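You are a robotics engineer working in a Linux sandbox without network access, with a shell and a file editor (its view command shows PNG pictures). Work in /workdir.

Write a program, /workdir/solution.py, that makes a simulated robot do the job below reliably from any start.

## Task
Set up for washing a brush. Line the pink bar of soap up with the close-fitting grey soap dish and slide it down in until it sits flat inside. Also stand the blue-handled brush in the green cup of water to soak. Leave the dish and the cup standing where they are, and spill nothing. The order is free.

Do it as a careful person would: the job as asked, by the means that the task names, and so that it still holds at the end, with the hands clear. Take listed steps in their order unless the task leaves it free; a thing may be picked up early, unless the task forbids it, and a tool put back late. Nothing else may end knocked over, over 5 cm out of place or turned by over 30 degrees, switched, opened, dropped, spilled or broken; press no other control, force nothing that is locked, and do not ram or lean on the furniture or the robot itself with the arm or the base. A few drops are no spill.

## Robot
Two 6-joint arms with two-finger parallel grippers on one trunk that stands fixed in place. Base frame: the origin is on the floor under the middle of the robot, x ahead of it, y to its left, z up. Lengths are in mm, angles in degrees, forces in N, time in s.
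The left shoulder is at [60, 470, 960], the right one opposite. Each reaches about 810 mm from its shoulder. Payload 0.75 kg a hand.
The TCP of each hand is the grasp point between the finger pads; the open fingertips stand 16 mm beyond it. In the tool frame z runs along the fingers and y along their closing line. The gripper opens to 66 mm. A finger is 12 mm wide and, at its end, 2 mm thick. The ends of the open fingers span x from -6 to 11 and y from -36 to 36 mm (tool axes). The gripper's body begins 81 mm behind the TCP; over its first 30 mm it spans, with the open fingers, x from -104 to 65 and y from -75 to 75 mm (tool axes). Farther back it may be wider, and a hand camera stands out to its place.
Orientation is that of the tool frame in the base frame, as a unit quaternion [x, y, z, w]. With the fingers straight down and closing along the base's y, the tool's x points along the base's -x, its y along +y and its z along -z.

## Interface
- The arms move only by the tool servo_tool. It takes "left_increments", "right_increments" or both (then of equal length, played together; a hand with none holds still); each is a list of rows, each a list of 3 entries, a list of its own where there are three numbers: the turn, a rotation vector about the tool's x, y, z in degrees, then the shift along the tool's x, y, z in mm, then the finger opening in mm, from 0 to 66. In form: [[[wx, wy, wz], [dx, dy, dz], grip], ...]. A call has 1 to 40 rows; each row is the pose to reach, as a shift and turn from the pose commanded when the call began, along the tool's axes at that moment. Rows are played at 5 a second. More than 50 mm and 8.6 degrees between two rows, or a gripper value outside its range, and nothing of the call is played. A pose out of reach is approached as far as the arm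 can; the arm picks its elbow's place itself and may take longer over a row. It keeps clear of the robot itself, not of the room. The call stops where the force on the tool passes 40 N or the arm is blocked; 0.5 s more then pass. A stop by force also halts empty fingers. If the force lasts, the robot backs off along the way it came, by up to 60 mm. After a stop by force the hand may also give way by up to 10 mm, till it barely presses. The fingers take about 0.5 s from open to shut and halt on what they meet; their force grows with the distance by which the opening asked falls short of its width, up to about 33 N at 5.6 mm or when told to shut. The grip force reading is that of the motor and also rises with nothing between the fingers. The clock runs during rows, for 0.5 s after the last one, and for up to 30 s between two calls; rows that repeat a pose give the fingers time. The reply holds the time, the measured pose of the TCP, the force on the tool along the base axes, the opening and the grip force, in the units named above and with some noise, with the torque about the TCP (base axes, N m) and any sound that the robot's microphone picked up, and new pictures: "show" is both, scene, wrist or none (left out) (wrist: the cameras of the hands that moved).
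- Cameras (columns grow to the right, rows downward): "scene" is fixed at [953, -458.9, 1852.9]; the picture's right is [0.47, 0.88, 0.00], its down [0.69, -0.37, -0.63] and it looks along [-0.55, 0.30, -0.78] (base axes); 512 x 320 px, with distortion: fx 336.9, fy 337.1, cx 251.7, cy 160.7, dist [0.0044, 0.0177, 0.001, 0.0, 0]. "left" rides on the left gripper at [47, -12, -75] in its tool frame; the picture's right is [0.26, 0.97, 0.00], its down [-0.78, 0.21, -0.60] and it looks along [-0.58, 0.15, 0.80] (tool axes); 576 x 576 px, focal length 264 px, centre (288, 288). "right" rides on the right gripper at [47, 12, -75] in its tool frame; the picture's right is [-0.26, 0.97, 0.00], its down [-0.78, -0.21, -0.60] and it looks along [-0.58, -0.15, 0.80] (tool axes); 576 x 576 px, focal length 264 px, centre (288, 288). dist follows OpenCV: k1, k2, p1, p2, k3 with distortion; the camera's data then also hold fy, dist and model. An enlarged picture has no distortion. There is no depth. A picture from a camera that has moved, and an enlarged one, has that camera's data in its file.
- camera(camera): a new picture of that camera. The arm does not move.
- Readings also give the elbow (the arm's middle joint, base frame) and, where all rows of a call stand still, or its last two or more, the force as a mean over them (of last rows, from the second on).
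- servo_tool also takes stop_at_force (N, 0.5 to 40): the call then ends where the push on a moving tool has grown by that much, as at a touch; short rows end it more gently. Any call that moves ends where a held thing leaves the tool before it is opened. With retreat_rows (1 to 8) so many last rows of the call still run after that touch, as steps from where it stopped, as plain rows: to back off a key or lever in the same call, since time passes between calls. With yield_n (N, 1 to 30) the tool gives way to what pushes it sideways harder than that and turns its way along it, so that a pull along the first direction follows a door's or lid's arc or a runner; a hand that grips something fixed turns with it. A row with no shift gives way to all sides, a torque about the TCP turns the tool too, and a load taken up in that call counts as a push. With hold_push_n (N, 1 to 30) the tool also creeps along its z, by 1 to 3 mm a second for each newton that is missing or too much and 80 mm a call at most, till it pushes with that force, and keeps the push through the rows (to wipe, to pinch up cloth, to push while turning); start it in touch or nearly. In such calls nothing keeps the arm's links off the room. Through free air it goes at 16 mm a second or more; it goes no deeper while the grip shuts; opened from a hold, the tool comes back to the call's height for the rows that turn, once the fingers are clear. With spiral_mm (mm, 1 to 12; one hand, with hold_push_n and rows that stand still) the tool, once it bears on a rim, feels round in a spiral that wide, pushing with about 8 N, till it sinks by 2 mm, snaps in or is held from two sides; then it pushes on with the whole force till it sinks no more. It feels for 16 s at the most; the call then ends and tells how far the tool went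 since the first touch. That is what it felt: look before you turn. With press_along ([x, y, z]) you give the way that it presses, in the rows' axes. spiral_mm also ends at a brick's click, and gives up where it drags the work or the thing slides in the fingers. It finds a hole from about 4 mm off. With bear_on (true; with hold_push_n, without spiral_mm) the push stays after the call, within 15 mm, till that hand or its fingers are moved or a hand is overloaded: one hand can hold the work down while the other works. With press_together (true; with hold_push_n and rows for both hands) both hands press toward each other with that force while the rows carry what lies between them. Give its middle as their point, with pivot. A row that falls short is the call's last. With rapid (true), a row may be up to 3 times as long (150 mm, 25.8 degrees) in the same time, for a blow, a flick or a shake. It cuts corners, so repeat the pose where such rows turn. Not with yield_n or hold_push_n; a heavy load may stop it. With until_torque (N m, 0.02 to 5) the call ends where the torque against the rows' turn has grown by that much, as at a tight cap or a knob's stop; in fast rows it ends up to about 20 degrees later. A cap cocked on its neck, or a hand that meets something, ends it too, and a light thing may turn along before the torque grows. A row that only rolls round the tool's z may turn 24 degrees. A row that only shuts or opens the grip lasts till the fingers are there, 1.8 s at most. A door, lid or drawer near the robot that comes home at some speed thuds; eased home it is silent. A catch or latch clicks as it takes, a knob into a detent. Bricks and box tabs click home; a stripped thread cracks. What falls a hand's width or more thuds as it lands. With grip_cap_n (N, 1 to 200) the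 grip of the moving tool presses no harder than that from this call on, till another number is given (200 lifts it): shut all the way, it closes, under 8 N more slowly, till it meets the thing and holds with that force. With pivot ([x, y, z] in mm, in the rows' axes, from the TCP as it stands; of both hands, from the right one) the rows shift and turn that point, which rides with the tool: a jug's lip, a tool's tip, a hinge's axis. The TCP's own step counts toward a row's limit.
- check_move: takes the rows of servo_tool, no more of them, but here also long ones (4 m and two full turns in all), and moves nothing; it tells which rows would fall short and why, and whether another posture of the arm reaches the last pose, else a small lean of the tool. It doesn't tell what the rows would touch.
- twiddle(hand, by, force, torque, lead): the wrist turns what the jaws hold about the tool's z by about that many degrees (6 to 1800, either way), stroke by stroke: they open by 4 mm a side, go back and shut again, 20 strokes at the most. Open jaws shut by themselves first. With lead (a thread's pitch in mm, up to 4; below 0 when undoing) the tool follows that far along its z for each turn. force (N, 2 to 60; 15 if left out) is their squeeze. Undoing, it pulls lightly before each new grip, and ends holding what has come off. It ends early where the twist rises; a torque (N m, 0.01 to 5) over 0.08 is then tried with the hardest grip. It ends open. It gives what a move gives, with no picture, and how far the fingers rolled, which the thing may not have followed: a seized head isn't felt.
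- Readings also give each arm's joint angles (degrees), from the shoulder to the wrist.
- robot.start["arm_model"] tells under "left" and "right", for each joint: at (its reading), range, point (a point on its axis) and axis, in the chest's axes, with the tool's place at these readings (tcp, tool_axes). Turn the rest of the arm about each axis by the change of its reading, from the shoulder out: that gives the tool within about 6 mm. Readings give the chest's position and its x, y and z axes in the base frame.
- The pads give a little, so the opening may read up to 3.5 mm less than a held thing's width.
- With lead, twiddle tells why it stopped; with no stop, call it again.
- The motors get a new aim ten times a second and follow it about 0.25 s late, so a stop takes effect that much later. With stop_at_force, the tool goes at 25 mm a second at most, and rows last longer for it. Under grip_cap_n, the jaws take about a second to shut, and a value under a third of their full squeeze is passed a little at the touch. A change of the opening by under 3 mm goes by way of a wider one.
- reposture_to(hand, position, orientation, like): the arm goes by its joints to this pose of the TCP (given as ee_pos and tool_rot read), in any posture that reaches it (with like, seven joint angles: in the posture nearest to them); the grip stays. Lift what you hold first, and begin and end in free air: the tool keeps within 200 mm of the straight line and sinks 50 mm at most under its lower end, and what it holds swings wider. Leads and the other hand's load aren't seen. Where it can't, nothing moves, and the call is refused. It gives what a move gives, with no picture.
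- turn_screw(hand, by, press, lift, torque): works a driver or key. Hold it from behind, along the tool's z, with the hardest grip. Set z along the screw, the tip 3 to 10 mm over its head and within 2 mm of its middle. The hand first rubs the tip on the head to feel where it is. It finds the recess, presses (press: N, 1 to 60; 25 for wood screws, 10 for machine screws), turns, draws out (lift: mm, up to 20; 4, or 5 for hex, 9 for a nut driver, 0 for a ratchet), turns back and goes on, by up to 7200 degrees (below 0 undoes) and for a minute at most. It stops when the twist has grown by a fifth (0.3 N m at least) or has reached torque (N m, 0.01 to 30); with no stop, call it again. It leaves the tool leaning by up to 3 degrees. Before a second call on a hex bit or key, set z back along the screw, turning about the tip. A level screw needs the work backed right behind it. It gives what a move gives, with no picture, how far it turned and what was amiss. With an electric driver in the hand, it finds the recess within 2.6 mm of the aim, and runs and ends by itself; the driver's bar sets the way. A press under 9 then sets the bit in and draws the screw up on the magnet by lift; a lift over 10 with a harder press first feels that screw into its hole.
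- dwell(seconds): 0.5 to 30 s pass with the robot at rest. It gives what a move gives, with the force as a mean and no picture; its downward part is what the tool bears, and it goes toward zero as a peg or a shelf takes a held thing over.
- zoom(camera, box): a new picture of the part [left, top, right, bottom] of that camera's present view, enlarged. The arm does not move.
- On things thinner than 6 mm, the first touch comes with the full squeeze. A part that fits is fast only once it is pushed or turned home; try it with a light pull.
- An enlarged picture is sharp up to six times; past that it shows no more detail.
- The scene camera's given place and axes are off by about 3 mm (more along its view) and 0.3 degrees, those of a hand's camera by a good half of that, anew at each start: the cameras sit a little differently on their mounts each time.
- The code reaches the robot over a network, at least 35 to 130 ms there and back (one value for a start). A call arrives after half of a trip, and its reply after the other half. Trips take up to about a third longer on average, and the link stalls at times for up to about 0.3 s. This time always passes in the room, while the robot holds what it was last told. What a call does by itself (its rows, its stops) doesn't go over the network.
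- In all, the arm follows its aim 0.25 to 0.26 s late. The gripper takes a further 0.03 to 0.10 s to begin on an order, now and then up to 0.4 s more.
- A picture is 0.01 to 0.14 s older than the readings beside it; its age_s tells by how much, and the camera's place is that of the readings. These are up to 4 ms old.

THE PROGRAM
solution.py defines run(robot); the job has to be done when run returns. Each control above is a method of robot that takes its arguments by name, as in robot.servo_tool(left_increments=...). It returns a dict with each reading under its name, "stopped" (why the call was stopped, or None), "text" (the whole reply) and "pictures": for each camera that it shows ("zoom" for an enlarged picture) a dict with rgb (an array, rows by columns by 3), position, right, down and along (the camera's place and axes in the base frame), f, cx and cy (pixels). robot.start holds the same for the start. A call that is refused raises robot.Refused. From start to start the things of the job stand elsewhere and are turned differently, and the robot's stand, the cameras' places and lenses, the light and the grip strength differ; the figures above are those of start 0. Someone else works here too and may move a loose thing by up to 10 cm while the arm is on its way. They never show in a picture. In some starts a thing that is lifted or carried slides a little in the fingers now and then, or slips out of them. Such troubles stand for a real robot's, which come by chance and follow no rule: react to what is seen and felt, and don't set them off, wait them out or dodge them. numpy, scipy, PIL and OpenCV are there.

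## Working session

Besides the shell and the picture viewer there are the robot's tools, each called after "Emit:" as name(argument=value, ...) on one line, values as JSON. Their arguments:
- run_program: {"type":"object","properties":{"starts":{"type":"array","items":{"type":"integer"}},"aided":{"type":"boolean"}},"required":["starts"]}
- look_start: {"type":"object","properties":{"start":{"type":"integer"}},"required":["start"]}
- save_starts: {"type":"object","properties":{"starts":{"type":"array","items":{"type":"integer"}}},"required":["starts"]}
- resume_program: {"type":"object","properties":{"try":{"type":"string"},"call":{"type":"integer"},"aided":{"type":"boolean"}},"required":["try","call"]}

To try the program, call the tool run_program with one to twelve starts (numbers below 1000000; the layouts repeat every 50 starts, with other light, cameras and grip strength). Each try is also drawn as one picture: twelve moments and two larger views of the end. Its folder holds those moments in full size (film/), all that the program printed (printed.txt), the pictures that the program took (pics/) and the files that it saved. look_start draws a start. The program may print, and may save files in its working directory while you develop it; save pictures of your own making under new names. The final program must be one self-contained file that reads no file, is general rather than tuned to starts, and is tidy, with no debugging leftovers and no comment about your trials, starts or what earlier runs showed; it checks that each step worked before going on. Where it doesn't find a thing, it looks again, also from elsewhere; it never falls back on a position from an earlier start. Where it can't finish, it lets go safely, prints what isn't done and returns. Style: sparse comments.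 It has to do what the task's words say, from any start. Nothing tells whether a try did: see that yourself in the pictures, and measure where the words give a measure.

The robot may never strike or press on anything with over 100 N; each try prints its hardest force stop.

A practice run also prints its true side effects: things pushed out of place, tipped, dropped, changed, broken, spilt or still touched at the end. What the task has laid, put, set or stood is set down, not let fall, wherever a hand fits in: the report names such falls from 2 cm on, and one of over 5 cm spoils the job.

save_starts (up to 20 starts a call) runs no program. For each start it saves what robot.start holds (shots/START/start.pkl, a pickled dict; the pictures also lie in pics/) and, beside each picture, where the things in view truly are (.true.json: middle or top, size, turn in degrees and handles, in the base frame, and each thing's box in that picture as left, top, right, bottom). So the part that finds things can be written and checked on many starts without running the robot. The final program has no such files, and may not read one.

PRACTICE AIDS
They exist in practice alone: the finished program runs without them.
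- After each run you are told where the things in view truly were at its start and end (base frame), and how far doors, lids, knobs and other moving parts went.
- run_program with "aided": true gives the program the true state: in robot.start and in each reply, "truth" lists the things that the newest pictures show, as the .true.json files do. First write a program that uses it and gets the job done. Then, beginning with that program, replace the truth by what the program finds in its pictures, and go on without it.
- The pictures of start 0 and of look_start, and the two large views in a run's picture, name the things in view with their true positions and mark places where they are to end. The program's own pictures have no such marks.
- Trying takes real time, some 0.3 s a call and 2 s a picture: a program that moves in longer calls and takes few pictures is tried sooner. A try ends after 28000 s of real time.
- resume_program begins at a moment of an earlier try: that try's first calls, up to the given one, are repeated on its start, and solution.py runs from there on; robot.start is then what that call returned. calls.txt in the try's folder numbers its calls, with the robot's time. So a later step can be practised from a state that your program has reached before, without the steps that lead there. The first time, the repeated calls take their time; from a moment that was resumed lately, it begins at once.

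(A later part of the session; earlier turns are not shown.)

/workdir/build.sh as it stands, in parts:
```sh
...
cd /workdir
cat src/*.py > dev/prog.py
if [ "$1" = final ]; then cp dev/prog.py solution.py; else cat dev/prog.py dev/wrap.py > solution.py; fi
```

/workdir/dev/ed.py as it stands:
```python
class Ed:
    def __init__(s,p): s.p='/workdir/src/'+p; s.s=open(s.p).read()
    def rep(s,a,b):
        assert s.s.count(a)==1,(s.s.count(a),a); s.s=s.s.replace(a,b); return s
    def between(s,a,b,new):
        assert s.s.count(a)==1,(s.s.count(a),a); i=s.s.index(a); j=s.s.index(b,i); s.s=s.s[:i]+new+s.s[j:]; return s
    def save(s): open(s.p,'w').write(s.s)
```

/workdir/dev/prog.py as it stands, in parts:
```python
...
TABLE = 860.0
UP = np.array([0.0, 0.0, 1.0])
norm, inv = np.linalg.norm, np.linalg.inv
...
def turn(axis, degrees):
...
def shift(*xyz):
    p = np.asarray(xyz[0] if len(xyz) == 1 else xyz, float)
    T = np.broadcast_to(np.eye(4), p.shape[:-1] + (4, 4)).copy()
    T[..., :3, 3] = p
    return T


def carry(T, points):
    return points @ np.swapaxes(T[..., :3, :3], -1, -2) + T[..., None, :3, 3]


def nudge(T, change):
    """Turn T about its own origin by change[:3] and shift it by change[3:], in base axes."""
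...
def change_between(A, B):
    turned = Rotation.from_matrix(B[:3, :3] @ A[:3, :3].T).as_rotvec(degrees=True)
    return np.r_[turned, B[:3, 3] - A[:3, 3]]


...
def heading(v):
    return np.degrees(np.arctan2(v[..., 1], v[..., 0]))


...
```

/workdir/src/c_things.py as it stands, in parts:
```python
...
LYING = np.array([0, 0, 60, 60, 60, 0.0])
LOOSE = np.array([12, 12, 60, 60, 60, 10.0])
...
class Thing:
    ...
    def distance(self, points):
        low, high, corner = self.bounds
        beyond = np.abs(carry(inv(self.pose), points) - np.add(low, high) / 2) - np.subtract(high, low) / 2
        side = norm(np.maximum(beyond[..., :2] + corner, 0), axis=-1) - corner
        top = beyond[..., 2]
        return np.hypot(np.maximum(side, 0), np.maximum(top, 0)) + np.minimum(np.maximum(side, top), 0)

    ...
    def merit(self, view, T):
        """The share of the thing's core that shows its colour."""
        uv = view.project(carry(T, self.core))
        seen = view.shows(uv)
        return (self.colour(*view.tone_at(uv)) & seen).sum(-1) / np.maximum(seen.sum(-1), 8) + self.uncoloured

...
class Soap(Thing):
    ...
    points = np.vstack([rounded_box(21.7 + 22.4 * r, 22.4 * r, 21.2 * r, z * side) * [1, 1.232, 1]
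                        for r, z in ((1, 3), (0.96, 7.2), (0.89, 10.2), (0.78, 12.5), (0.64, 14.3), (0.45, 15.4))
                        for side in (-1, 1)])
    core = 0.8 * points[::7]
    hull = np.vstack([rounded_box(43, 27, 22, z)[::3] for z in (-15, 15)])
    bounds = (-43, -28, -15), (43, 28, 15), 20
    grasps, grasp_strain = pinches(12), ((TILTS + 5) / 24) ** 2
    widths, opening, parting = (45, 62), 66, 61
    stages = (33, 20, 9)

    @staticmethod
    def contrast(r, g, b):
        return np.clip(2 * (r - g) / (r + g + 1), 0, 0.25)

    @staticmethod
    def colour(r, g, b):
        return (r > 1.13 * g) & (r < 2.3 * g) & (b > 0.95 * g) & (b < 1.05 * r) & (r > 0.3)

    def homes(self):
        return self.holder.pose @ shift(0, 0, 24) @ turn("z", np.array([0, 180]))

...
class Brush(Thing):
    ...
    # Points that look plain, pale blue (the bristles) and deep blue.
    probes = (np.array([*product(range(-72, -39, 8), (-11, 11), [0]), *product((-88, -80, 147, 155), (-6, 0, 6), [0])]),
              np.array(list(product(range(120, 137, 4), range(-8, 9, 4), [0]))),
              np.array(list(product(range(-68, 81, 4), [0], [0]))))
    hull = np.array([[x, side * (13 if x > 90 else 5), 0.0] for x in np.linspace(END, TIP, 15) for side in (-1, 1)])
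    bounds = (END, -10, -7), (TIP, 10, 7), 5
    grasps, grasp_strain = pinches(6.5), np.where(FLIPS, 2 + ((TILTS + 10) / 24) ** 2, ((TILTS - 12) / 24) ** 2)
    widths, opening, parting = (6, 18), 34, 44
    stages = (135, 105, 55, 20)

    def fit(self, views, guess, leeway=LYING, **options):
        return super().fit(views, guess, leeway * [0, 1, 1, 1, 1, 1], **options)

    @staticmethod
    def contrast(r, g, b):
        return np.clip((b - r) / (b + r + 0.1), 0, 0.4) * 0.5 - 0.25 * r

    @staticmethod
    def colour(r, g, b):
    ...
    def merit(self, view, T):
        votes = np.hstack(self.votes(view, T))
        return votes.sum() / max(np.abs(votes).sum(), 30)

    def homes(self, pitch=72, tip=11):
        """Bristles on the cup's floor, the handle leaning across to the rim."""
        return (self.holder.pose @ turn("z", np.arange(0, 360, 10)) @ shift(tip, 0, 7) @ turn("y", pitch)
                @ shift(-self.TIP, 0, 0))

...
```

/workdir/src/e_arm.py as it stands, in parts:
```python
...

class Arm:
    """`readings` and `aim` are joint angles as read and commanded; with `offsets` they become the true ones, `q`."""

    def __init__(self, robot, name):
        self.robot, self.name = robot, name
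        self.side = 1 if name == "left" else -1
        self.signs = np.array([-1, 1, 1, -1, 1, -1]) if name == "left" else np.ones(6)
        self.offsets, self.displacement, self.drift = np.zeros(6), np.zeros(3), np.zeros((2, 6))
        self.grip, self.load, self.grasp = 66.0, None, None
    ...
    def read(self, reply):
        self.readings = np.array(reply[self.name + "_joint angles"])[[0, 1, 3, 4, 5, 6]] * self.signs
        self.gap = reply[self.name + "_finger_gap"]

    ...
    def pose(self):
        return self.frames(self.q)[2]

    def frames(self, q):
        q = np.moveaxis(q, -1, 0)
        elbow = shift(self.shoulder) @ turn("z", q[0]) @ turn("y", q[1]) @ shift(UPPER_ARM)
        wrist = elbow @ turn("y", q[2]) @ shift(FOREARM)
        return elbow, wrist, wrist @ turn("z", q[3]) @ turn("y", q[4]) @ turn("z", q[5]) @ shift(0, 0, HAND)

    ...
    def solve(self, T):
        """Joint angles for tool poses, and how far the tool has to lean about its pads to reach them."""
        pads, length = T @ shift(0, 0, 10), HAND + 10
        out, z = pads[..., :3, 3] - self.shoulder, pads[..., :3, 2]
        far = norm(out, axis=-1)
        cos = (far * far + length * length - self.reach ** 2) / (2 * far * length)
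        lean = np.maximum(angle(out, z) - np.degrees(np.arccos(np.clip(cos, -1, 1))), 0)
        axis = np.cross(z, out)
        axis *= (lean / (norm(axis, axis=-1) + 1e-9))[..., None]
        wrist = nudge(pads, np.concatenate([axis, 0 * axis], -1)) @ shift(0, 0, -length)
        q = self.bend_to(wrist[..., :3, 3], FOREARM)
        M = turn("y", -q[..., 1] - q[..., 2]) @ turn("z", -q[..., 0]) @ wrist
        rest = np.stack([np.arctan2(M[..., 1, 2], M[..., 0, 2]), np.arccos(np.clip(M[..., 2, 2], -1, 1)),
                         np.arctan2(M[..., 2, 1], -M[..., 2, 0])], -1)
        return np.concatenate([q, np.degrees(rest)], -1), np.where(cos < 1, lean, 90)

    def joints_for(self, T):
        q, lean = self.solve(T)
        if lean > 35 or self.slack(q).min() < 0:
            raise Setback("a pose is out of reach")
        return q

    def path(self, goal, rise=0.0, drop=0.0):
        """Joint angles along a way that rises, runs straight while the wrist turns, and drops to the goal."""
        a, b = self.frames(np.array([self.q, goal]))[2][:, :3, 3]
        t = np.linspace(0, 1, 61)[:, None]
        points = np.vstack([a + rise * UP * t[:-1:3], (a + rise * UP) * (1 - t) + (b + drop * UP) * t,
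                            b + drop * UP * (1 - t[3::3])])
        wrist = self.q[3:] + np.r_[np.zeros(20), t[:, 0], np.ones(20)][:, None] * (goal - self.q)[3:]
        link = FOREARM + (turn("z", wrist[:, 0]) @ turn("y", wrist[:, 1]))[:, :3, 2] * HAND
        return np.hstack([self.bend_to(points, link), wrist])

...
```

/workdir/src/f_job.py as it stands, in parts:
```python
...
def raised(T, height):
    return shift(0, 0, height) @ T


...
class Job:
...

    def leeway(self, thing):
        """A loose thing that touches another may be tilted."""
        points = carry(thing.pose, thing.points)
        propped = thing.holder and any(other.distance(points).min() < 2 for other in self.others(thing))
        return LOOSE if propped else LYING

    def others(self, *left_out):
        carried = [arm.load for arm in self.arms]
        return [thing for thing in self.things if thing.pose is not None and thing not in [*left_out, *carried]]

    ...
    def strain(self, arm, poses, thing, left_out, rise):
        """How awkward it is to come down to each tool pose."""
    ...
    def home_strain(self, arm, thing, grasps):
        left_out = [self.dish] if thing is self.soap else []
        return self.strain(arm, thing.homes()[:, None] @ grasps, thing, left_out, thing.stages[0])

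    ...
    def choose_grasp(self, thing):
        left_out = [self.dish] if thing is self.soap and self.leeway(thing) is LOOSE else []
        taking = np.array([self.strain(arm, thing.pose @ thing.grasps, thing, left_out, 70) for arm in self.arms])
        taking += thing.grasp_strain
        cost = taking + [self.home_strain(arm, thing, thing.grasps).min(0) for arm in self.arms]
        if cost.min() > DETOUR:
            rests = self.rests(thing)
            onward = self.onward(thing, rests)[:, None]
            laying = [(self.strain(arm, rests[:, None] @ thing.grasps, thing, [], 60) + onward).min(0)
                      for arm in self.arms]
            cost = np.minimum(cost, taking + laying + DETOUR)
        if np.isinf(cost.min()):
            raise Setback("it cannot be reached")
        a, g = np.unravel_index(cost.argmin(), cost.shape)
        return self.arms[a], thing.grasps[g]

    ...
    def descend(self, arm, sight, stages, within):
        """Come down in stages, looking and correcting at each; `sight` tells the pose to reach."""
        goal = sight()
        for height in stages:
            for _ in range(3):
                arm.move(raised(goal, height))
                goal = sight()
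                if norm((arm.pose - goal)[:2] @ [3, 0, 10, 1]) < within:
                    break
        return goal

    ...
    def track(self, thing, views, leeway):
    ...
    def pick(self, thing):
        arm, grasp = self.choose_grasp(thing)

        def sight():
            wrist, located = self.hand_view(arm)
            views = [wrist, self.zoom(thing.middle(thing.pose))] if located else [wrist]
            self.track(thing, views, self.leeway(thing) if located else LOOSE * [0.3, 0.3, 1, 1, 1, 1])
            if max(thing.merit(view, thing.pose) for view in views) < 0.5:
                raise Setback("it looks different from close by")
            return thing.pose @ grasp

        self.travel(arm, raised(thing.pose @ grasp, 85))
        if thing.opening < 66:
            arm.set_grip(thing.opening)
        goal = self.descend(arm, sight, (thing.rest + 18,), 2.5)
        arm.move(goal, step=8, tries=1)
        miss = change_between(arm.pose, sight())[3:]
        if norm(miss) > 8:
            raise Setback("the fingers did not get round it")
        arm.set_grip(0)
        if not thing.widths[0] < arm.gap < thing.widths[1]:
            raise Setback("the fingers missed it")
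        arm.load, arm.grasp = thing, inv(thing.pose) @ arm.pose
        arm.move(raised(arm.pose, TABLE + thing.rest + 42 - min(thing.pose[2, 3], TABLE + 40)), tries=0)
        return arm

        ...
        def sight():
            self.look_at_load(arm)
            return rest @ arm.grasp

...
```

View /workdir/v.png

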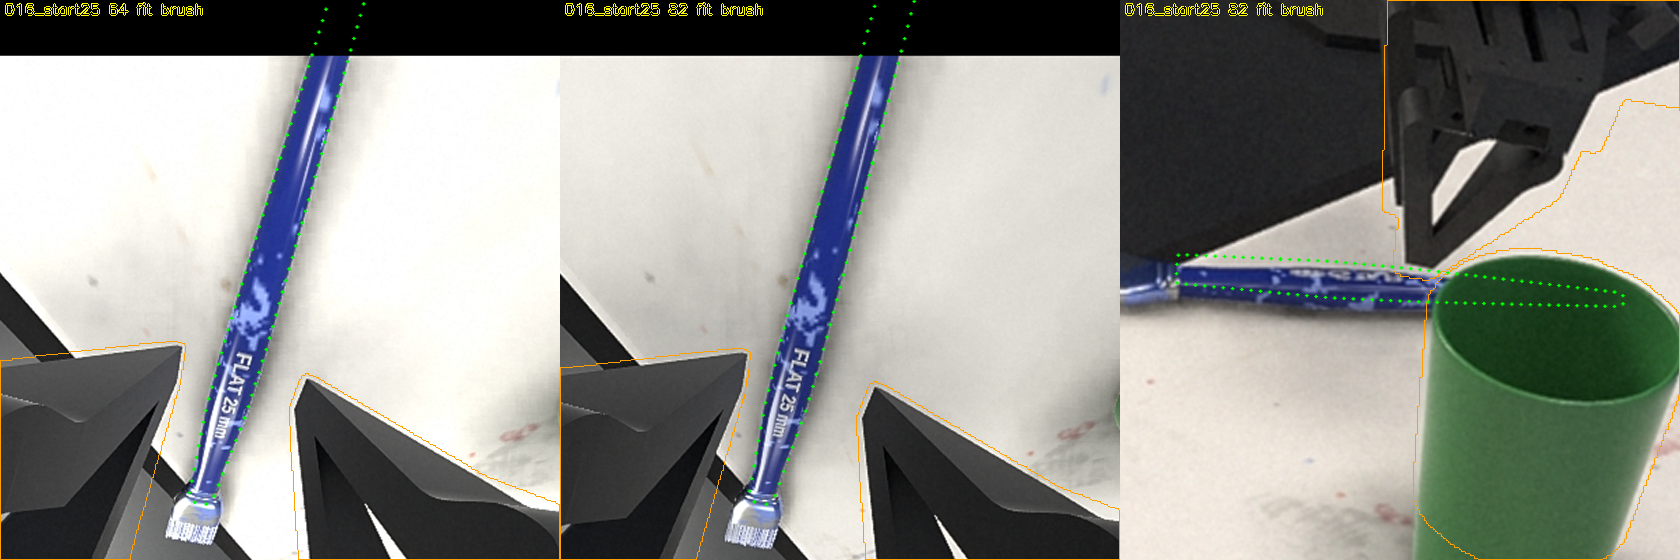

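```bash
cd /workdir && python - <<'EOF'
import sys; sys.path.insert(0,'dev')
from ed import Ed
import glob
f=[p[4:] for p in glob.glob('src/*.py') if 'class Arm' in open(p).read()][0]
e=Ed(f)
e.rep('''        wrist = nudge(pads, np.concatenate([axis, 0 * axis], -1)) @ shift(0, 0, -length)
''','''        lift = np.minimum(lean, 16)[..., None] * 0.4 * UP
        wrist = nudge(pads, np.concatenate([axis, lift], -1)) @ shift(0, 0, -length)
''')
e.rep('''    def path(self, goal''','''    def miss(self, T):
        """How far the fingers are from where they would be at the pose T."""
        return (self.frames(self.joints_for(T))[2] - self.pose)[:3] @ [3, 0, 10, 1]

    def path(self, goal''')
e.save()
e=Ed('f_job.py')
e.rep("if norm((arm.pose - goal)[:2] @ [3, 0, 10, 1]) < within:","if norm(arm.miss(raised(goal, height))[:2]) < within:")
e.rep('''        miss = change_between(arm.pose, sight())[3:]
        if norm(miss) > 8:''','''        if norm(arm.miss(sight())) > 8:''')
e.rep('''            self.track(thing, views, self.leeway(thing) if located else LOOSE * [0.3, 0.3, 1, 1, 1, 1])
            if max(thing.merit(view, thing.pose) for view in views) < 0.5:''','''            if self.is_propped(thing):
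                self.track(thing, views, LOOSE)
            else:
                thing.pose = shift(*thing.pose[:2, 3], TABLE + thing.rest) @ turn("z", heading(thing.pose[:3, 0]))
                self.track(thing, views, LYING if located else LOOSE * [0.3, 0.3, 1, 1, 1, 1])
            if max(thing.merit(view, thing.pose) for view in views) < 0.1:''')
e.between('    def leeway(self, thing):','    def others(','''    def is_propped(self, thing):
        """A loose thing that touches another may be tilted."""
        return any(other.distance(carry(thing.pose, thing.points)).min() < 2 for other in self.others(thing))

''')
e.rep("if thing is self.soap and self.leeway(thing) is LOOSE else []","if thing is self.soap and self.is_propped(thing) else []")
e.rep('''        return self.strain(arm, thing.homes()[:, None] @ grasps, thing, left_out, thing.stages[0])''',
'''        return self.strain(arm, thing.homes()[:, None] @ grasps, thing, left_out, thing.stages[0]) + thing.home_strain''')
e.save()
e=Ed('c_things.py')
e.rep('''        return self.holder.pose @ shift(0, 0, 24) @ turn("z", np.array([0, 180]))''','''        yaws, rolls = self.seatings.T
        return self.holder.pose @ shift(np.outer(24 + 0.4 * np.abs(rolls), UP)) @ turn("z", yaws) @ turn("x", rolls)''')
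e.rep("    stages = (33, 20, 9)\n","    stages = (33, 20, 9)\n    seatings = np.array(list(product((0, 180), (0, -9, 9))))\n    home_strain = np.abs(seatings[:, 1:]) * 0.8\n")
e.rep("    stages = (135, 105, 55, 20)\n","    stages = (135, 105, 55, 20)\n    home_strain = 0\n")
e.save()
EOF
./build.sh; python dev/t4.py 11 21 48 33| cut -c1-200
```

```text
11 | soap it cannot be reached | brush l   tilt -15 pick  3.9 lean  6 home  0.7 lean  0 [  89. -127.   44.  -42.] 0.1s
21 | soap r F tilt -30 pick  0.0 lean  0 home  9.6 lean  4 [ 45. -30.  68. -90.] 3.8s | brush l   tilt   5 pick  0.0 lean  0 home  0.0 lean  0 [78. 78. 34. 88.] 0.1s
48 | soap r F tilt -30 pick 17.4 lean 14 home  2.8 lean  4 [  45.  -23.   57. -130.] 1.2s | brush l F tilt  30 pick  2.6 lean  4 home  5.4 lean  0 [  77. -101.   95.  124.] 0.7s
33 | soap r F tilt -35 pick  0.0 lean  0 home  5.4 lean  7 [ 45.  35.  62. 105.] 5.8s | brush l   tilt  10 pick  0.0 lean  0 home  0.1 lean  0 [  77.  -65.   31. -102.] 0.1s
```

Emit:
run_program(starts=[11,48,54,21,33,22,37,13,14,15,16,17])

```text
start 11: the program ran to its end; ended at 288 s after 249 calls; force stops 0; side effects: none; picture: runs/017_start11/film.png
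truly, at the start (base frame, mm): brush soap middle [590.0, -365.0, 875.0], turned -58.0 degrees; soap dish top [612.0, 2.0, 870.0], turned -53.0 degrees; blue flat brush middle [473.0, 17.0, 866.0], turned 78.0 degrees; mixing cup middle [605.0, 164.0, 910.0], turned -74.0 degrees; blue flat brush bristles middle [495.0, 120.0, 864.0], turned to 0.4 degrees (shut 0.0, open 55.0); soap dish middle [612.0, 2.0, 872.0], turned -53.0 degrees
truly, at the end (base frame, mm): brush soap middle [611.0, 2.0, 884.0], turned 127.0 degrees; soap dish top [611.0, 2.0, 870.0], turned -52.0 degrees; blue flat brush middle [620.0, 135.0, 973.0], turned 116.0 degrees; mixing cup middle [605.0, 164.0, 910.0], turned -74.0 degrees
truly, parts that move: blue flat brush bristles turns from 0 (shut) to 55 (open) degrees: 0.4 at the start, -1.1 to 0.4 on the way, 0.3 at the end; wide flat brush bristles turns from 0 (shut) to 55 (open) degrees: 0.6 at the start, 0.6 to 0.6 on the way, 0.6 at the end; mist bottle button slides from 0 (shut) to 6 (open) mm: -0 at the start, -0 to -0 on the way, -0 at the end
Setback with the soap: it cannot be reached.
Setback with the soap: it cannot be reached.
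Setback with the soap: it cannot be reached.
Setback with the soap: it cannot be reached.
Setback with the soap: it cannot be reached.
Setback with the soap: it cannot be reached.
Setback with the soap: it cannot be reached.
Setback with the soap: it cannot be reached.
Setback with the brush: the brush is not where it was.
Done: the soap lies in the dish and the brush stands in the cup.
cpu 59 calls 249

start 48: the program ran to its end; ended at 130 s after 104 calls; force stops 0; side effects: none; picture: runs/017_start48/film.png
truly, at the start (base frame, mm): brush soap middle [626.0, -204.0, 875.0], turned -59.0 degrees; soap dish top [600.0, -70.0, 870.0], turned 0.0 degrees; blue flat brush middle [586.0, 94.0, 866.0], turned 102.0 degrees; mixing cup middle [556.0, 247.0, 910.0], turned 107.0 degrees; blue flat brush bristles middle [564.0, 197.0, 864.0], turned to 0.4 degrees (shut 0.0, open 55.0); soap dish middle [600.0, -70.0, 872.0], turned 0.0 degrees
truly, at the end (base frame, mm): brush soap middle [598.0, -67.0, 884.0], turned 2.0 degrees; soap dish top [599.0, -71.0, 870.0], turned 1.0 degrees; blue flat brush middle [584.0, 265.0, 972.0], turned -147.0 degrees; mixing cup middle [556.0, 247.0, 910.0], turned 107.0 degrees
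truly, parts that move: blue flat brush bristles turns from 0 (shut) to 55 (open) degrees: 0.4 at the start, -9.7 to 0.8 on the way, 0.5 at the end; wide flat brush bristles turns from 0 (shut) to 55 (open) degrees: 0.6 at the start, 0.6 to 0.6 on the way, 0.6 at the end; mist bottle button slides from 0 (shut) to 6 (open) mm: -0 at the start, -0 to -0 on the way, -0 at the end
Done: the soap lies in the dish and the brush stands in the cup.
cpu 19 calls 104

start 54: the program ran to its end; ended at 186 s after 130 calls; force stops 0; side effects: none; picture: runs/017_start54/film.png
truly, at the start (base frame, mm): brush soap middle [510.0, -252.0, 875.0], turned 71.0 degrees; soap dish top [553.0, -12.0, 870.0], turned 179.0 degrees; blue flat brush middle [554.0, 194.0, 866.0], turned 179.0 degrees; mixing cup middle [575.0, 309.0, 910.0], turned -141.0 degrees; blue flat brush bristles middle [449.0, 195.0, 864.0], turned to 0.4 degrees (shut 0.0, open 55.0); soap dish middle [553.0, -12.0, 872.0], turned 179.0 degrees
truly, at the end (base frame, mm): brush soap middle [554.0, -10.0, 884.0], turned 2.0 degrees; soap dish top [553.0, -12.0, 870.0], turned 180.0 degrees; blue flat brush middle [582.0, 277.0, 972.0], turned 104.0 degrees; mixing cup middle [575.0, 309.0, 910.0], turned -141.0 degrees
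truly, parts that move: blue flat brush bristles turns from 0 (shut) to 55 (open) degrees: 0.4 at the start, -1.9 to 0.4 on the way, 0.3 at the end; wide flat brush bristles turns from 0 (shut) to 55 (open) degrees: 0.6 at the start, 0.6 to 0.6 on the way, 0.6 at the end
Setback with the brush: it slipped out.
Done: the soap lies in the dish and the brush stands in the cup.
cpu 20 calls 130

start 21: the program ran to its end; ended at 156 s after 121 calls; force stops 0; side effects: none; picture: runs/017_start21/film.png
truly, at the start (base frame, mm): brush soap middle [517.0, -227.0, 875.0], turned 74.0 degrees; soap dish top [537.0, -46.0, 870.0], turned 150.0 degrees; blue flat brush middle [471.0, 178.0, 866.0], turned -93.0 degrees; mixing cup middle [576.0, 109.0, 910.0], turned 43.0 degrees; blue flat brush bristles middle [465.0, 74.0, 864.0], turned to 0.4 degrees (shut 0.0, open 55.0); soap dish middle [537.0, -46.0, 872.0], turned 150.0 degrees
truly, at the end (base frame, mm): brush soap middle [534.0, -42.0, 884.0], turned -25.0 degrees; soap dish top [534.0, -48.0, 870.0], turned 153.0 degrees; blue flat brush middle [609.0, 106.0, 973.0], turned 180.0 degrees; mixing cup middle [576.0, 109.0, 910.0], turned 43.0 degrees
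truly, parts that move: blue flat brush bristles turns from 0 (shut) to 55 (open) degrees: 0.4 at the start, 0 to 0.5 on the way, 0.5 at the end; wide flat brush bristles turns from 0 (shut) to 55 (open) degrees: 0.6 at the start, 0.6 to 0.6 on the way, 0.6 at the end
Setback with the soap: the soap is not where it was.
Done: the soap lies in the dish and the brush stands in the cup.
cpu 23 calls 121

start 33: the program ran to its end; ended at 208 s after 171 calls; force stops 0; side effects: none; picture: runs/017_start33/film.png
truly, at the start (base frame, mm): brush soap middle [586.0, -222.0, 875.0], turned 72.0 degrees; soap dish top [556.0, -34.0, 870.0], turned 97.0 degrees; blue flat brush middle [438.0, 176.0, 866.0], turned -90.0 degrees; mixing cup middle [615.0, 182.0, 910.0], turned -112.0 degrees; blue flat brush bristles middle [438.0, 71.0, 864.0], turned to 0.4 degrees (shut 0.0, open 55.0); soap dish middle [556.0, -34.0, 872.0], turned 97.0 degrees
truly, at the end (base frame, mm): brush soap middle [555.0, -37.0, 884.0], turned 91.0 degrees; soap dish top [553.0, -36.0, 870.0], turned 94.0 degrees; blue flat brush middle [635.0, 156.0, 972.0], turned 127.0 degrees; mixing cup middle [615.0, 182.0, 910.0], turned -112.0 degrees
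truly, parts that move: blue flat brush bristles turns from 0 (shut) to 55 (open) degrees: 0.4 at the start, -5.6 to 0.4 on the way, 0.4 at the end; wide flat brush bristles turns from 0 (shut) to 55 (open) degrees: 0.6 at the start, 0.6 to 0.6 on the way, 0.6 at the end; mist bottle button slides from 0 (shut) to 6 (open) mm: -0 at the start, -0 to -0 on the way, -0 at the end
Setback with the soap: the soap is not where it was.
Setback with the soap: it slipped out.
Setback with the soap: it slipped out.
Done: the soap lies in the dish and the brush stands in the cup.
cpu 30 calls 171

start 22: the program ran to its end; ended at 137 s after 122 calls; force stops 0; side effects: none; picture: runs/017_start22/film.png
truly, at the start (base frame, mm): brush soap middle [544.0, -193.0, 875.0], turned -88.0 degrees; soap dish top [513.0, -77.0, 870.0], turned -14.0 degrees; blue flat brush middle [389.0, -59.0, 866.0], turned 85.0 degrees; mixing cup middle [403.0, 189.0, 910.0], turned -118.0 degrees; blue flat brush bristles middle [398.0, 45.0, 864.0], turned to 0.4 degrees (shut 0.0, open 55.0); soap dish middle [513.0, -77.0, 872.0], turned -14.0 degrees
truly, at the end (base frame, mm): brush soap middle [513.0, -75.0, 884.0], turned -16.0 degrees; soap dish top [513.0, -76.0, 870.0], turned -14.0 degrees; blue flat brush middle [396.0, 157.0, 973.0], turned 77.0 degrees; mixing cup middle [403.0, 189.0, 910.0], turned -118.0 degrees; wide flat brush middle [620.0, -498.0, 866.0], turned 83.0 degrees
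truly, parts that move: blue flat brush bristles turns from 0 (shut) to 55 (open) degrees: 0.4 at the start, 0 to 0.4 on the way, 0.2 at the end; wide flat brush bristles turns from 0 (shut) to 55 (open) degrees: 0.6 at the start, 0.6 to 0.6 on the way, 0.6 at the end; mist bottle button slides from 0 (shut) to 6 (open) mm: -0 at the start, -0 to -0 on the way, -0 at the end
Setback with the soap: the soap is not where it was.
Done: the soap lies in the dish and the brush stands in the cup.
cpu 19 calls 122

start 37: the program ran to its end; ended at 155 s after 126 calls; force stops 0; side effects: none; picture: runs/017_start37/film.png
truly, at the start (base frame, mm): brush soap middle [537.0, -379.0, 875.0], turned 16.0 degrees; soap dish top [525.0, -45.0, 870.0], turned -19.0 degrees; blue flat brush middle [461.0, 113.0, 866.0], turned 44.0 degrees; mixing cup middle [521.0, 362.0, 910.0], turned 57.0 degrees; soap dish middle [525.0, -45.0, 872.0], turned -19.0 degrees; blue flat brush bristles middle [537.0, 186.0, 864.0], turned to 0.4 degrees (shut 0.0, open 55.0)
truly, at the end (base frame, mm): brush soap middle [524.0, -44.0, 884.0], turned -18.0 degrees; soap dish top [525.0, -45.0, 870.0], turned -19.0 degrees; blue flat brush middle [519.0, 329.0, 972.0], turned 87.0 degrees; mixing cup middle [521.0, 362.0, 910.0], turned 57.0 degrees
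truly, parts that move: blue flat brush bristles turns from 0 (shut) to 55 (open) degrees: 0.4 at the start, -10.6 to 0.4 on the way, 0.4 at the end; wide flat brush bristles turns from 0 (shut) to 55 (open) degrees: 0.6 at the start, 0.6 to 0.6 on the way, 0.6 at the end; mist bottle button slides from 0 (shut) to 6 (open) mm: -0 at the start, -0 to -0 on the way, -0 at the end
Setback with the soap: it slipped out.
Done: the soap lies in the dish and the brush stands in the cup.
cpu 24 calls 126

start 13: the program ran to its end; ended at 141 s after 124 calls; force stops 0; side effects: none; picture: runs/017_start13/film.png
truly, at the start (base frame, mm): brush soap middle [502.0, -192.0, 875.0], turned -74.0 degrees; soap dish top [538.0, -3.0, 870.0], turned 81.0 degrees; blue flat brush middle [343.0, 200.0, 866.0], turned -101.0 degrees; mixing cup middle [439.0, 368.0, 910.0], turned -159.0 degrees; blue flat brush bristles middle [323.0, 97.0, 864.0], turned to 0.4 degrees (shut 0.0, open 55.0); soap dish middle [538.0, -3.0, 872.0], turned 81.0 degrees; wide flat brush middle [620.0, -498.0, 866.0], turned 83.0 degrees
truly, at the end (base frame, mm): brush soap middle [538.0, -4.0, 884.0], turned -99.0 degrees; soap dish top [538.0, -3.0, 870.0], turned 81.0 degrees; blue flat brush middle [439.0, 335.0, 973.0], turned 88.0 degrees; mixing cup middle [439.0, 368.0, 910.0], turned -159.0 degrees; wide flat brush middle [620.0, -498.0, 866.0], turned 83.0 degrees
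truly, parts that move: blue flat brush bristles turns from 0 (shut) to 55 (open) degrees: 0.4 at the start, 0 to 0.4 on the way, 0.3 at the end; wide flat brush bristles turns from 0 (shut) to 55 (open) degrees: 0.6 at the start, 0.6 to 0.6 on the way, 0.6 at the end; mist bottle button slides from 0 (shut) to 6 (open) mm: -0 at the start, -0 to -0 on the way, -0 at the end
Setback with the soap: the soap is not where it was.
Done: the soap lies in the dish and the brush stands in the cup.
cpu 18 calls 124

start 14: the program ran to its end; ended at 124 s after 104 calls; force stops 0; side effects: none; picture: runs/017_start14/film.png
truly, at the start (base frame, mm): brush soap middle [427.0, -245.0, 875.0], turned -170.0 degrees; soap dish top [414.0, -33.0, 870.0], turned 61.0 degrees; blue flat brush middle [232.0, -13.0, 866.0], turned 92.0 degrees; mixing cup middle [389.0, 153.0, 910.0], turned -3.0 degrees; blue flat brush bristles middle [227.0, 92.0, 864.0], turned to 0.4 degrees (shut 0.0, open 55.0); soap dish middle [414.0, -33.0, 872.0], turned 61.0 degrees
truly, at the end (base frame, mm): brush soap middle [415.0, -35.0, 884.0], turned -121.0 degrees; soap dish top [414.0, -33.0, 870.0], turned 61.0 degrees; blue flat brush middle [414.0, 175.0, 973.0], turned -140.0 degrees; mixing cup middle [389.0, 153.0, 910.0], turned -2.0 degrees; wide flat brush middle [520.0, -548.0, 866.0], turned 83.0 degrees; wide flat brush bristles middle [533.0, -434.0, 866.0], turned to 0.6 degrees (shut 0.0, open 55.0); cobalt blue paint tube middle [610.0, -559.0, 871.0], turned -72.0 degrees
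truly, parts that move: blue flat brush bristles turns from 0 (shut) to 55 (open) degrees: 0.4 at the start, -2.2 to 0.4 on the way, 0.3 at the end; wide flat brush bristles turns from 0 (shut) to 55 (open) degrees: 0.6 at the start, 0.6 to 0.6 on the way, 0.6 at the end; mist bottle button slides from 0 (shut) to 6 (open) mm: -0 at the start, -0 to -0 on the way, -0 at the end
Done: the soap lies in the dish and the brush stands in the cup.
cpu 14 calls 104

start 15: the program ran to its end; ended at 150 s after 128 calls; force stops 0; side effects: none; picture: runs/017_start15/film.png
truly, at the start (base frame, mm): brush soap middle [522.0, -328.0, 875.0], turned -91.0 degrees; soap dish top [472.0, -32.0, 870.0], turned -68.0 degrees; blue flat brush middle [490.0, 126.0, 866.0], turned -144.0 degrees; mixing cup middle [478.0, 394.0, 910.0], turned 148.0 degrees; blue flat brush bristles middle [405.0, 64.0, 864.0], turned to 0.4 degrees (shut 0.0, open 55.0); soap dish middle [472.0, -32.0, 872.0], turned -68.0 degrees
truly, at the end (base frame, mm): brush soap middle [473.0, -30.0, 884.0], turned -70.0 degrees; soap dish top [472.0, -32.0, 870.0], turned -67.0 degrees; blue flat brush middle [476.0, 361.0, 972.0], turned 86.0 degrees; mixing cup middle [478.0, 394.0, 910.0], turned 148.0 degrees
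truly, parts that move: blue flat brush bristles turns from 0 (shut) to 55 (open) degrees: 0.4 at the start, -4.2 to 0.4 on the way, 0.3 at the end; wide flat brush bristles turns from 0 (shut) to 55 (open) degrees: 0.6 at the start, 0.6 to 0.6 on the way, 0.6 at the end; mist bottle button slides from 0 (shut) to 6 (open) mm: -0 at the start, -0 to -0 on the way, -0 at the end
Setback with the soap: the soap is not where it was.
Done: the soap lies in the dish and the brush stands in the cup.
cpu 17 calls 128

start 16: the program ran to its end; ended at 132 s after 111 calls; force stops 0; side effects: none; picture: runs/017_start16/film.png
truly, at the start (base frame, mm): brush soap middle [524.0, -331.0, 875.0], turned 87.0 degrees; soap dish top [478.0, -85.0, 870.0], turned -103.0 degrees; blue flat brush middle [386.0, 197.0, 866.0], turned -95.0 degrees; mixing cup middle [585.0, 309.0, 910.0], turned 28.0 degrees; blue flat brush bristles middle [377.0, 93.0, 864.0], turned to 0.4 degrees (shut 0.0, open 55.0); soap dish middle [478.0, -85.0, 872.0], turned -103.0 degrees
truly, at the end (base frame, mm): brush soap middle [480.0, -85.0, 884.0], turned -104.0 degrees; soap dish top [478.0, -85.0, 870.0], turned -103.0 degrees; blue flat brush middle [595.0, 277.0, 972.0], turned 109.0 degrees; mixing cup middle [585.0, 309.0, 910.0], turned 28.0 degrees
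truly, parts that move: blue flat brush bristles turns from 0 (shut) to 55 (open) degrees: 0.4 at the start, -1.5 to 0.5 on the way, 0.5 at the end; wide flat brush bristles turns from 0 (shut) to 55 (open) degrees: 0.6 at the start, 0.6 to 0.6 on the way, 0.6 at the end; mist bottle button slides from 0 (shut) to 6 (open) mm: -0 at the start, -0 to -0 on the way, -0 at the end
Done: the soap lies in the dish and the brush stands in the cup.
cpu 17 calls 111

start 17: the program ran to its end; ended at 136 s after 122 calls; force stops 0; side effects: none; picture: runs/017_start17/film.png
truly, at the start (base frame, mm): brush soap middle [462.0, -353.0, 875.0], turned 111.0 degrees; soap dish top [518.0, -175.0, 870.0], turned -160.0 degrees; blue flat brush middle [375.0, 85.0, 866.0], turned 124.0 degrees; mixing cup middle [544.0, 318.0, 910.0], turned 16.0 degrees; blue flat brush bristles middle [315.0, 171.0, 864.0], turned to 0.4 degrees (shut 0.0, open 55.0); soap dish middle [518.0, -175.0, 872.0], turned -160.0 degrees
truly, at the end (base frame, mm): brush soap middle [518.0, -173.0, 884.0], turned 20.0 degrees; soap dish top [518.0, -175.0, 870.0], turned -160.0 degrees; blue flat brush middle [576.0, 326.0, 972.0], turned -165.0 degrees; mixing cup middle [544.0, 318.0, 910.0], turned 16.0 degrees; wide flat brush middle [620.0, -498.0, 866.0], turned 83.0 degrees
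truly, parts that move: blue flat brush bristles turns from 0 (shut) to 55 (open) degrees: 0.4 at the start, 0 to 0.4 on the way, 0.4 at the end; wide flat brush bristles turns from 0 (shut) to 55 (open) degrees: 0.6 at the start, 0.6 to 0.6 on the way, 0.6 at the end
Setback with the soap: it slipped out.
Done: the soap lies in the dish and the brush stands in the cup.
cpu 16 calls 122
```

```bash
cd /workdir && grep -B2 "STOPPED.*left the tool" runs/01[67]_start*/dev.txt | grep -v "^--" | cut -c1-130 | sed 's/runs.//; s/.dev.txt//' | head -30; sed -n '/def attempt/,$p' src/f_job.py
```

```text
016_start29-   #106 fit brush v2 sup 0.95 vis 1.12 [398.3  -7.7 866.5] yaw 70.2 pitch -0.0 roll 0.0 d [ 0.0  0.0  0.1
016_start29-   #107 grip left 0 gap 12.6 force 20.0
016_start29:   STOPPED 108 stopped in row 10 (left hand): the held thing left the tool; the commanded pose is now the
017_start17-   #29 fit soap v2 sup 0.99 vis 1.59 [ 461.3 -349.0  875.0] yaw 111.7 pitch -0.0 roll 0.0 d [ 0.0  0.0  0
017_start17-   #30 grip right 0 gap 53.0 force 32.8
017_start17:   STOPPED 31 stopped in row 9 (right hand): the held thing left the tool; the commanded pose is now the 
017_start33-   #43 fit soap v2 sup 0.87 vis 1.43 [ 543.2 -183.2  875.0] yaw 82.0 pitch -0.0 roll 0.0 d [ 0.0  0.0  0.
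017_start33-   #44 grip right 0 gap 53.1 force 32.3
017_start33:   STOPPED 45 stopped in row 9 (right hand): the held thing left the tool; the commanded pose is now the 
017_start33-   #63 fit soap v2 sup 0.87 vis 1.43 [ 538.5 -181.8  875.0] yaw 81.3 pitch -0.0 roll 0.0 d [0.0 0.0 0.2 0
017_start33-   #64 grip right 0 gap 53.2 force 32.8
017_start33:   STOPPED 65 stopped in row 10 (right hand): the held thing left the tool; the commanded pose is now the
017_start37-   #27 fit soap v2 sup 0.99 vis 1.79 [ 542.1 -374.9  875.0] yaw 16.3 pitch -0.0 roll 0.0 d [ 0.0  0.0  0.
017_start37-   #28 grip right 0 gap 53.3 force 32.1
017_start37:   STOPPED 29 stopped in row 9 (right hand): the held thing left the tool; the commanded pose is now the 
    def attempt(self, thing):
        if thing.pose is None or thing.holder.pose is None:
            thing.tries += 3
            raise Setback(f"it or the {thing.holder.name} is not to be seen")
        arm = self.pick(thing)
        for _ in range(2):
            try:
                return self.place(arm)
            except Setback as setback:
                if arm.load is None:
                    raise
                print(f"Coming in afresh with the {thing.name}: {setback}.")
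                self.back_off(arm)
                if not self.find(thing.holder):
                    raise
        self.place(arm)

    def clear(self, arm):
        """Lay down what the hand holds and take the hand out of the way."""
        for _ in range(4):
            try:
                self.back_off(arm)
                if arm.load:
                    self.lay_down(arm, self.choose_rest(arm, arm.load, onward=False)[0])
                return self.park(arm)
            except Setback as setback:
                print(f"The {arm.name} hand is not clear yet: {setback}.")

    def survey(self):
        """Find everything; returns the things that are not home yet."""
        views = []
        if not self.map.weight.any():
            views = self.sweep()
            for arm in self.arms:
                self.hand_view(arm)
        for holder in (self.cup, self.dish):
            self.find(holder, views)
        left = []
        for thing in (self.soap, self.brush):
            if thing.holder.pose is None or not self.find_in_holder(thing):
                self.find(thing, views)
                left.append(thing)
            elif not thing.is_home():
                left.append(thing)
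        return left

    def work(self):
        while True:
            for arm in self.arms:
                self.clear(arm)
            left = self.survey()
            thing = min(left, key=lambda thing: thing.tries // 8, default=None)
            if thing is None or thing.tries >= TRIES or any(arm.load for arm in self.arms):
                return left
            thing.tries += 1
            try:
                self.attempt(thing)
            except Setback as setback:
                print(f"Setback with the {thing.name}: {setback}.")


def run(robot):
    left = Job(robot).work()
    for thing in left:
        print(f"Not done: the {thing.name} is not in the {thing.holder.name}.")
    if not left:
        print("Done: the soap lies in the dish and the brush stands in the cup.")
```

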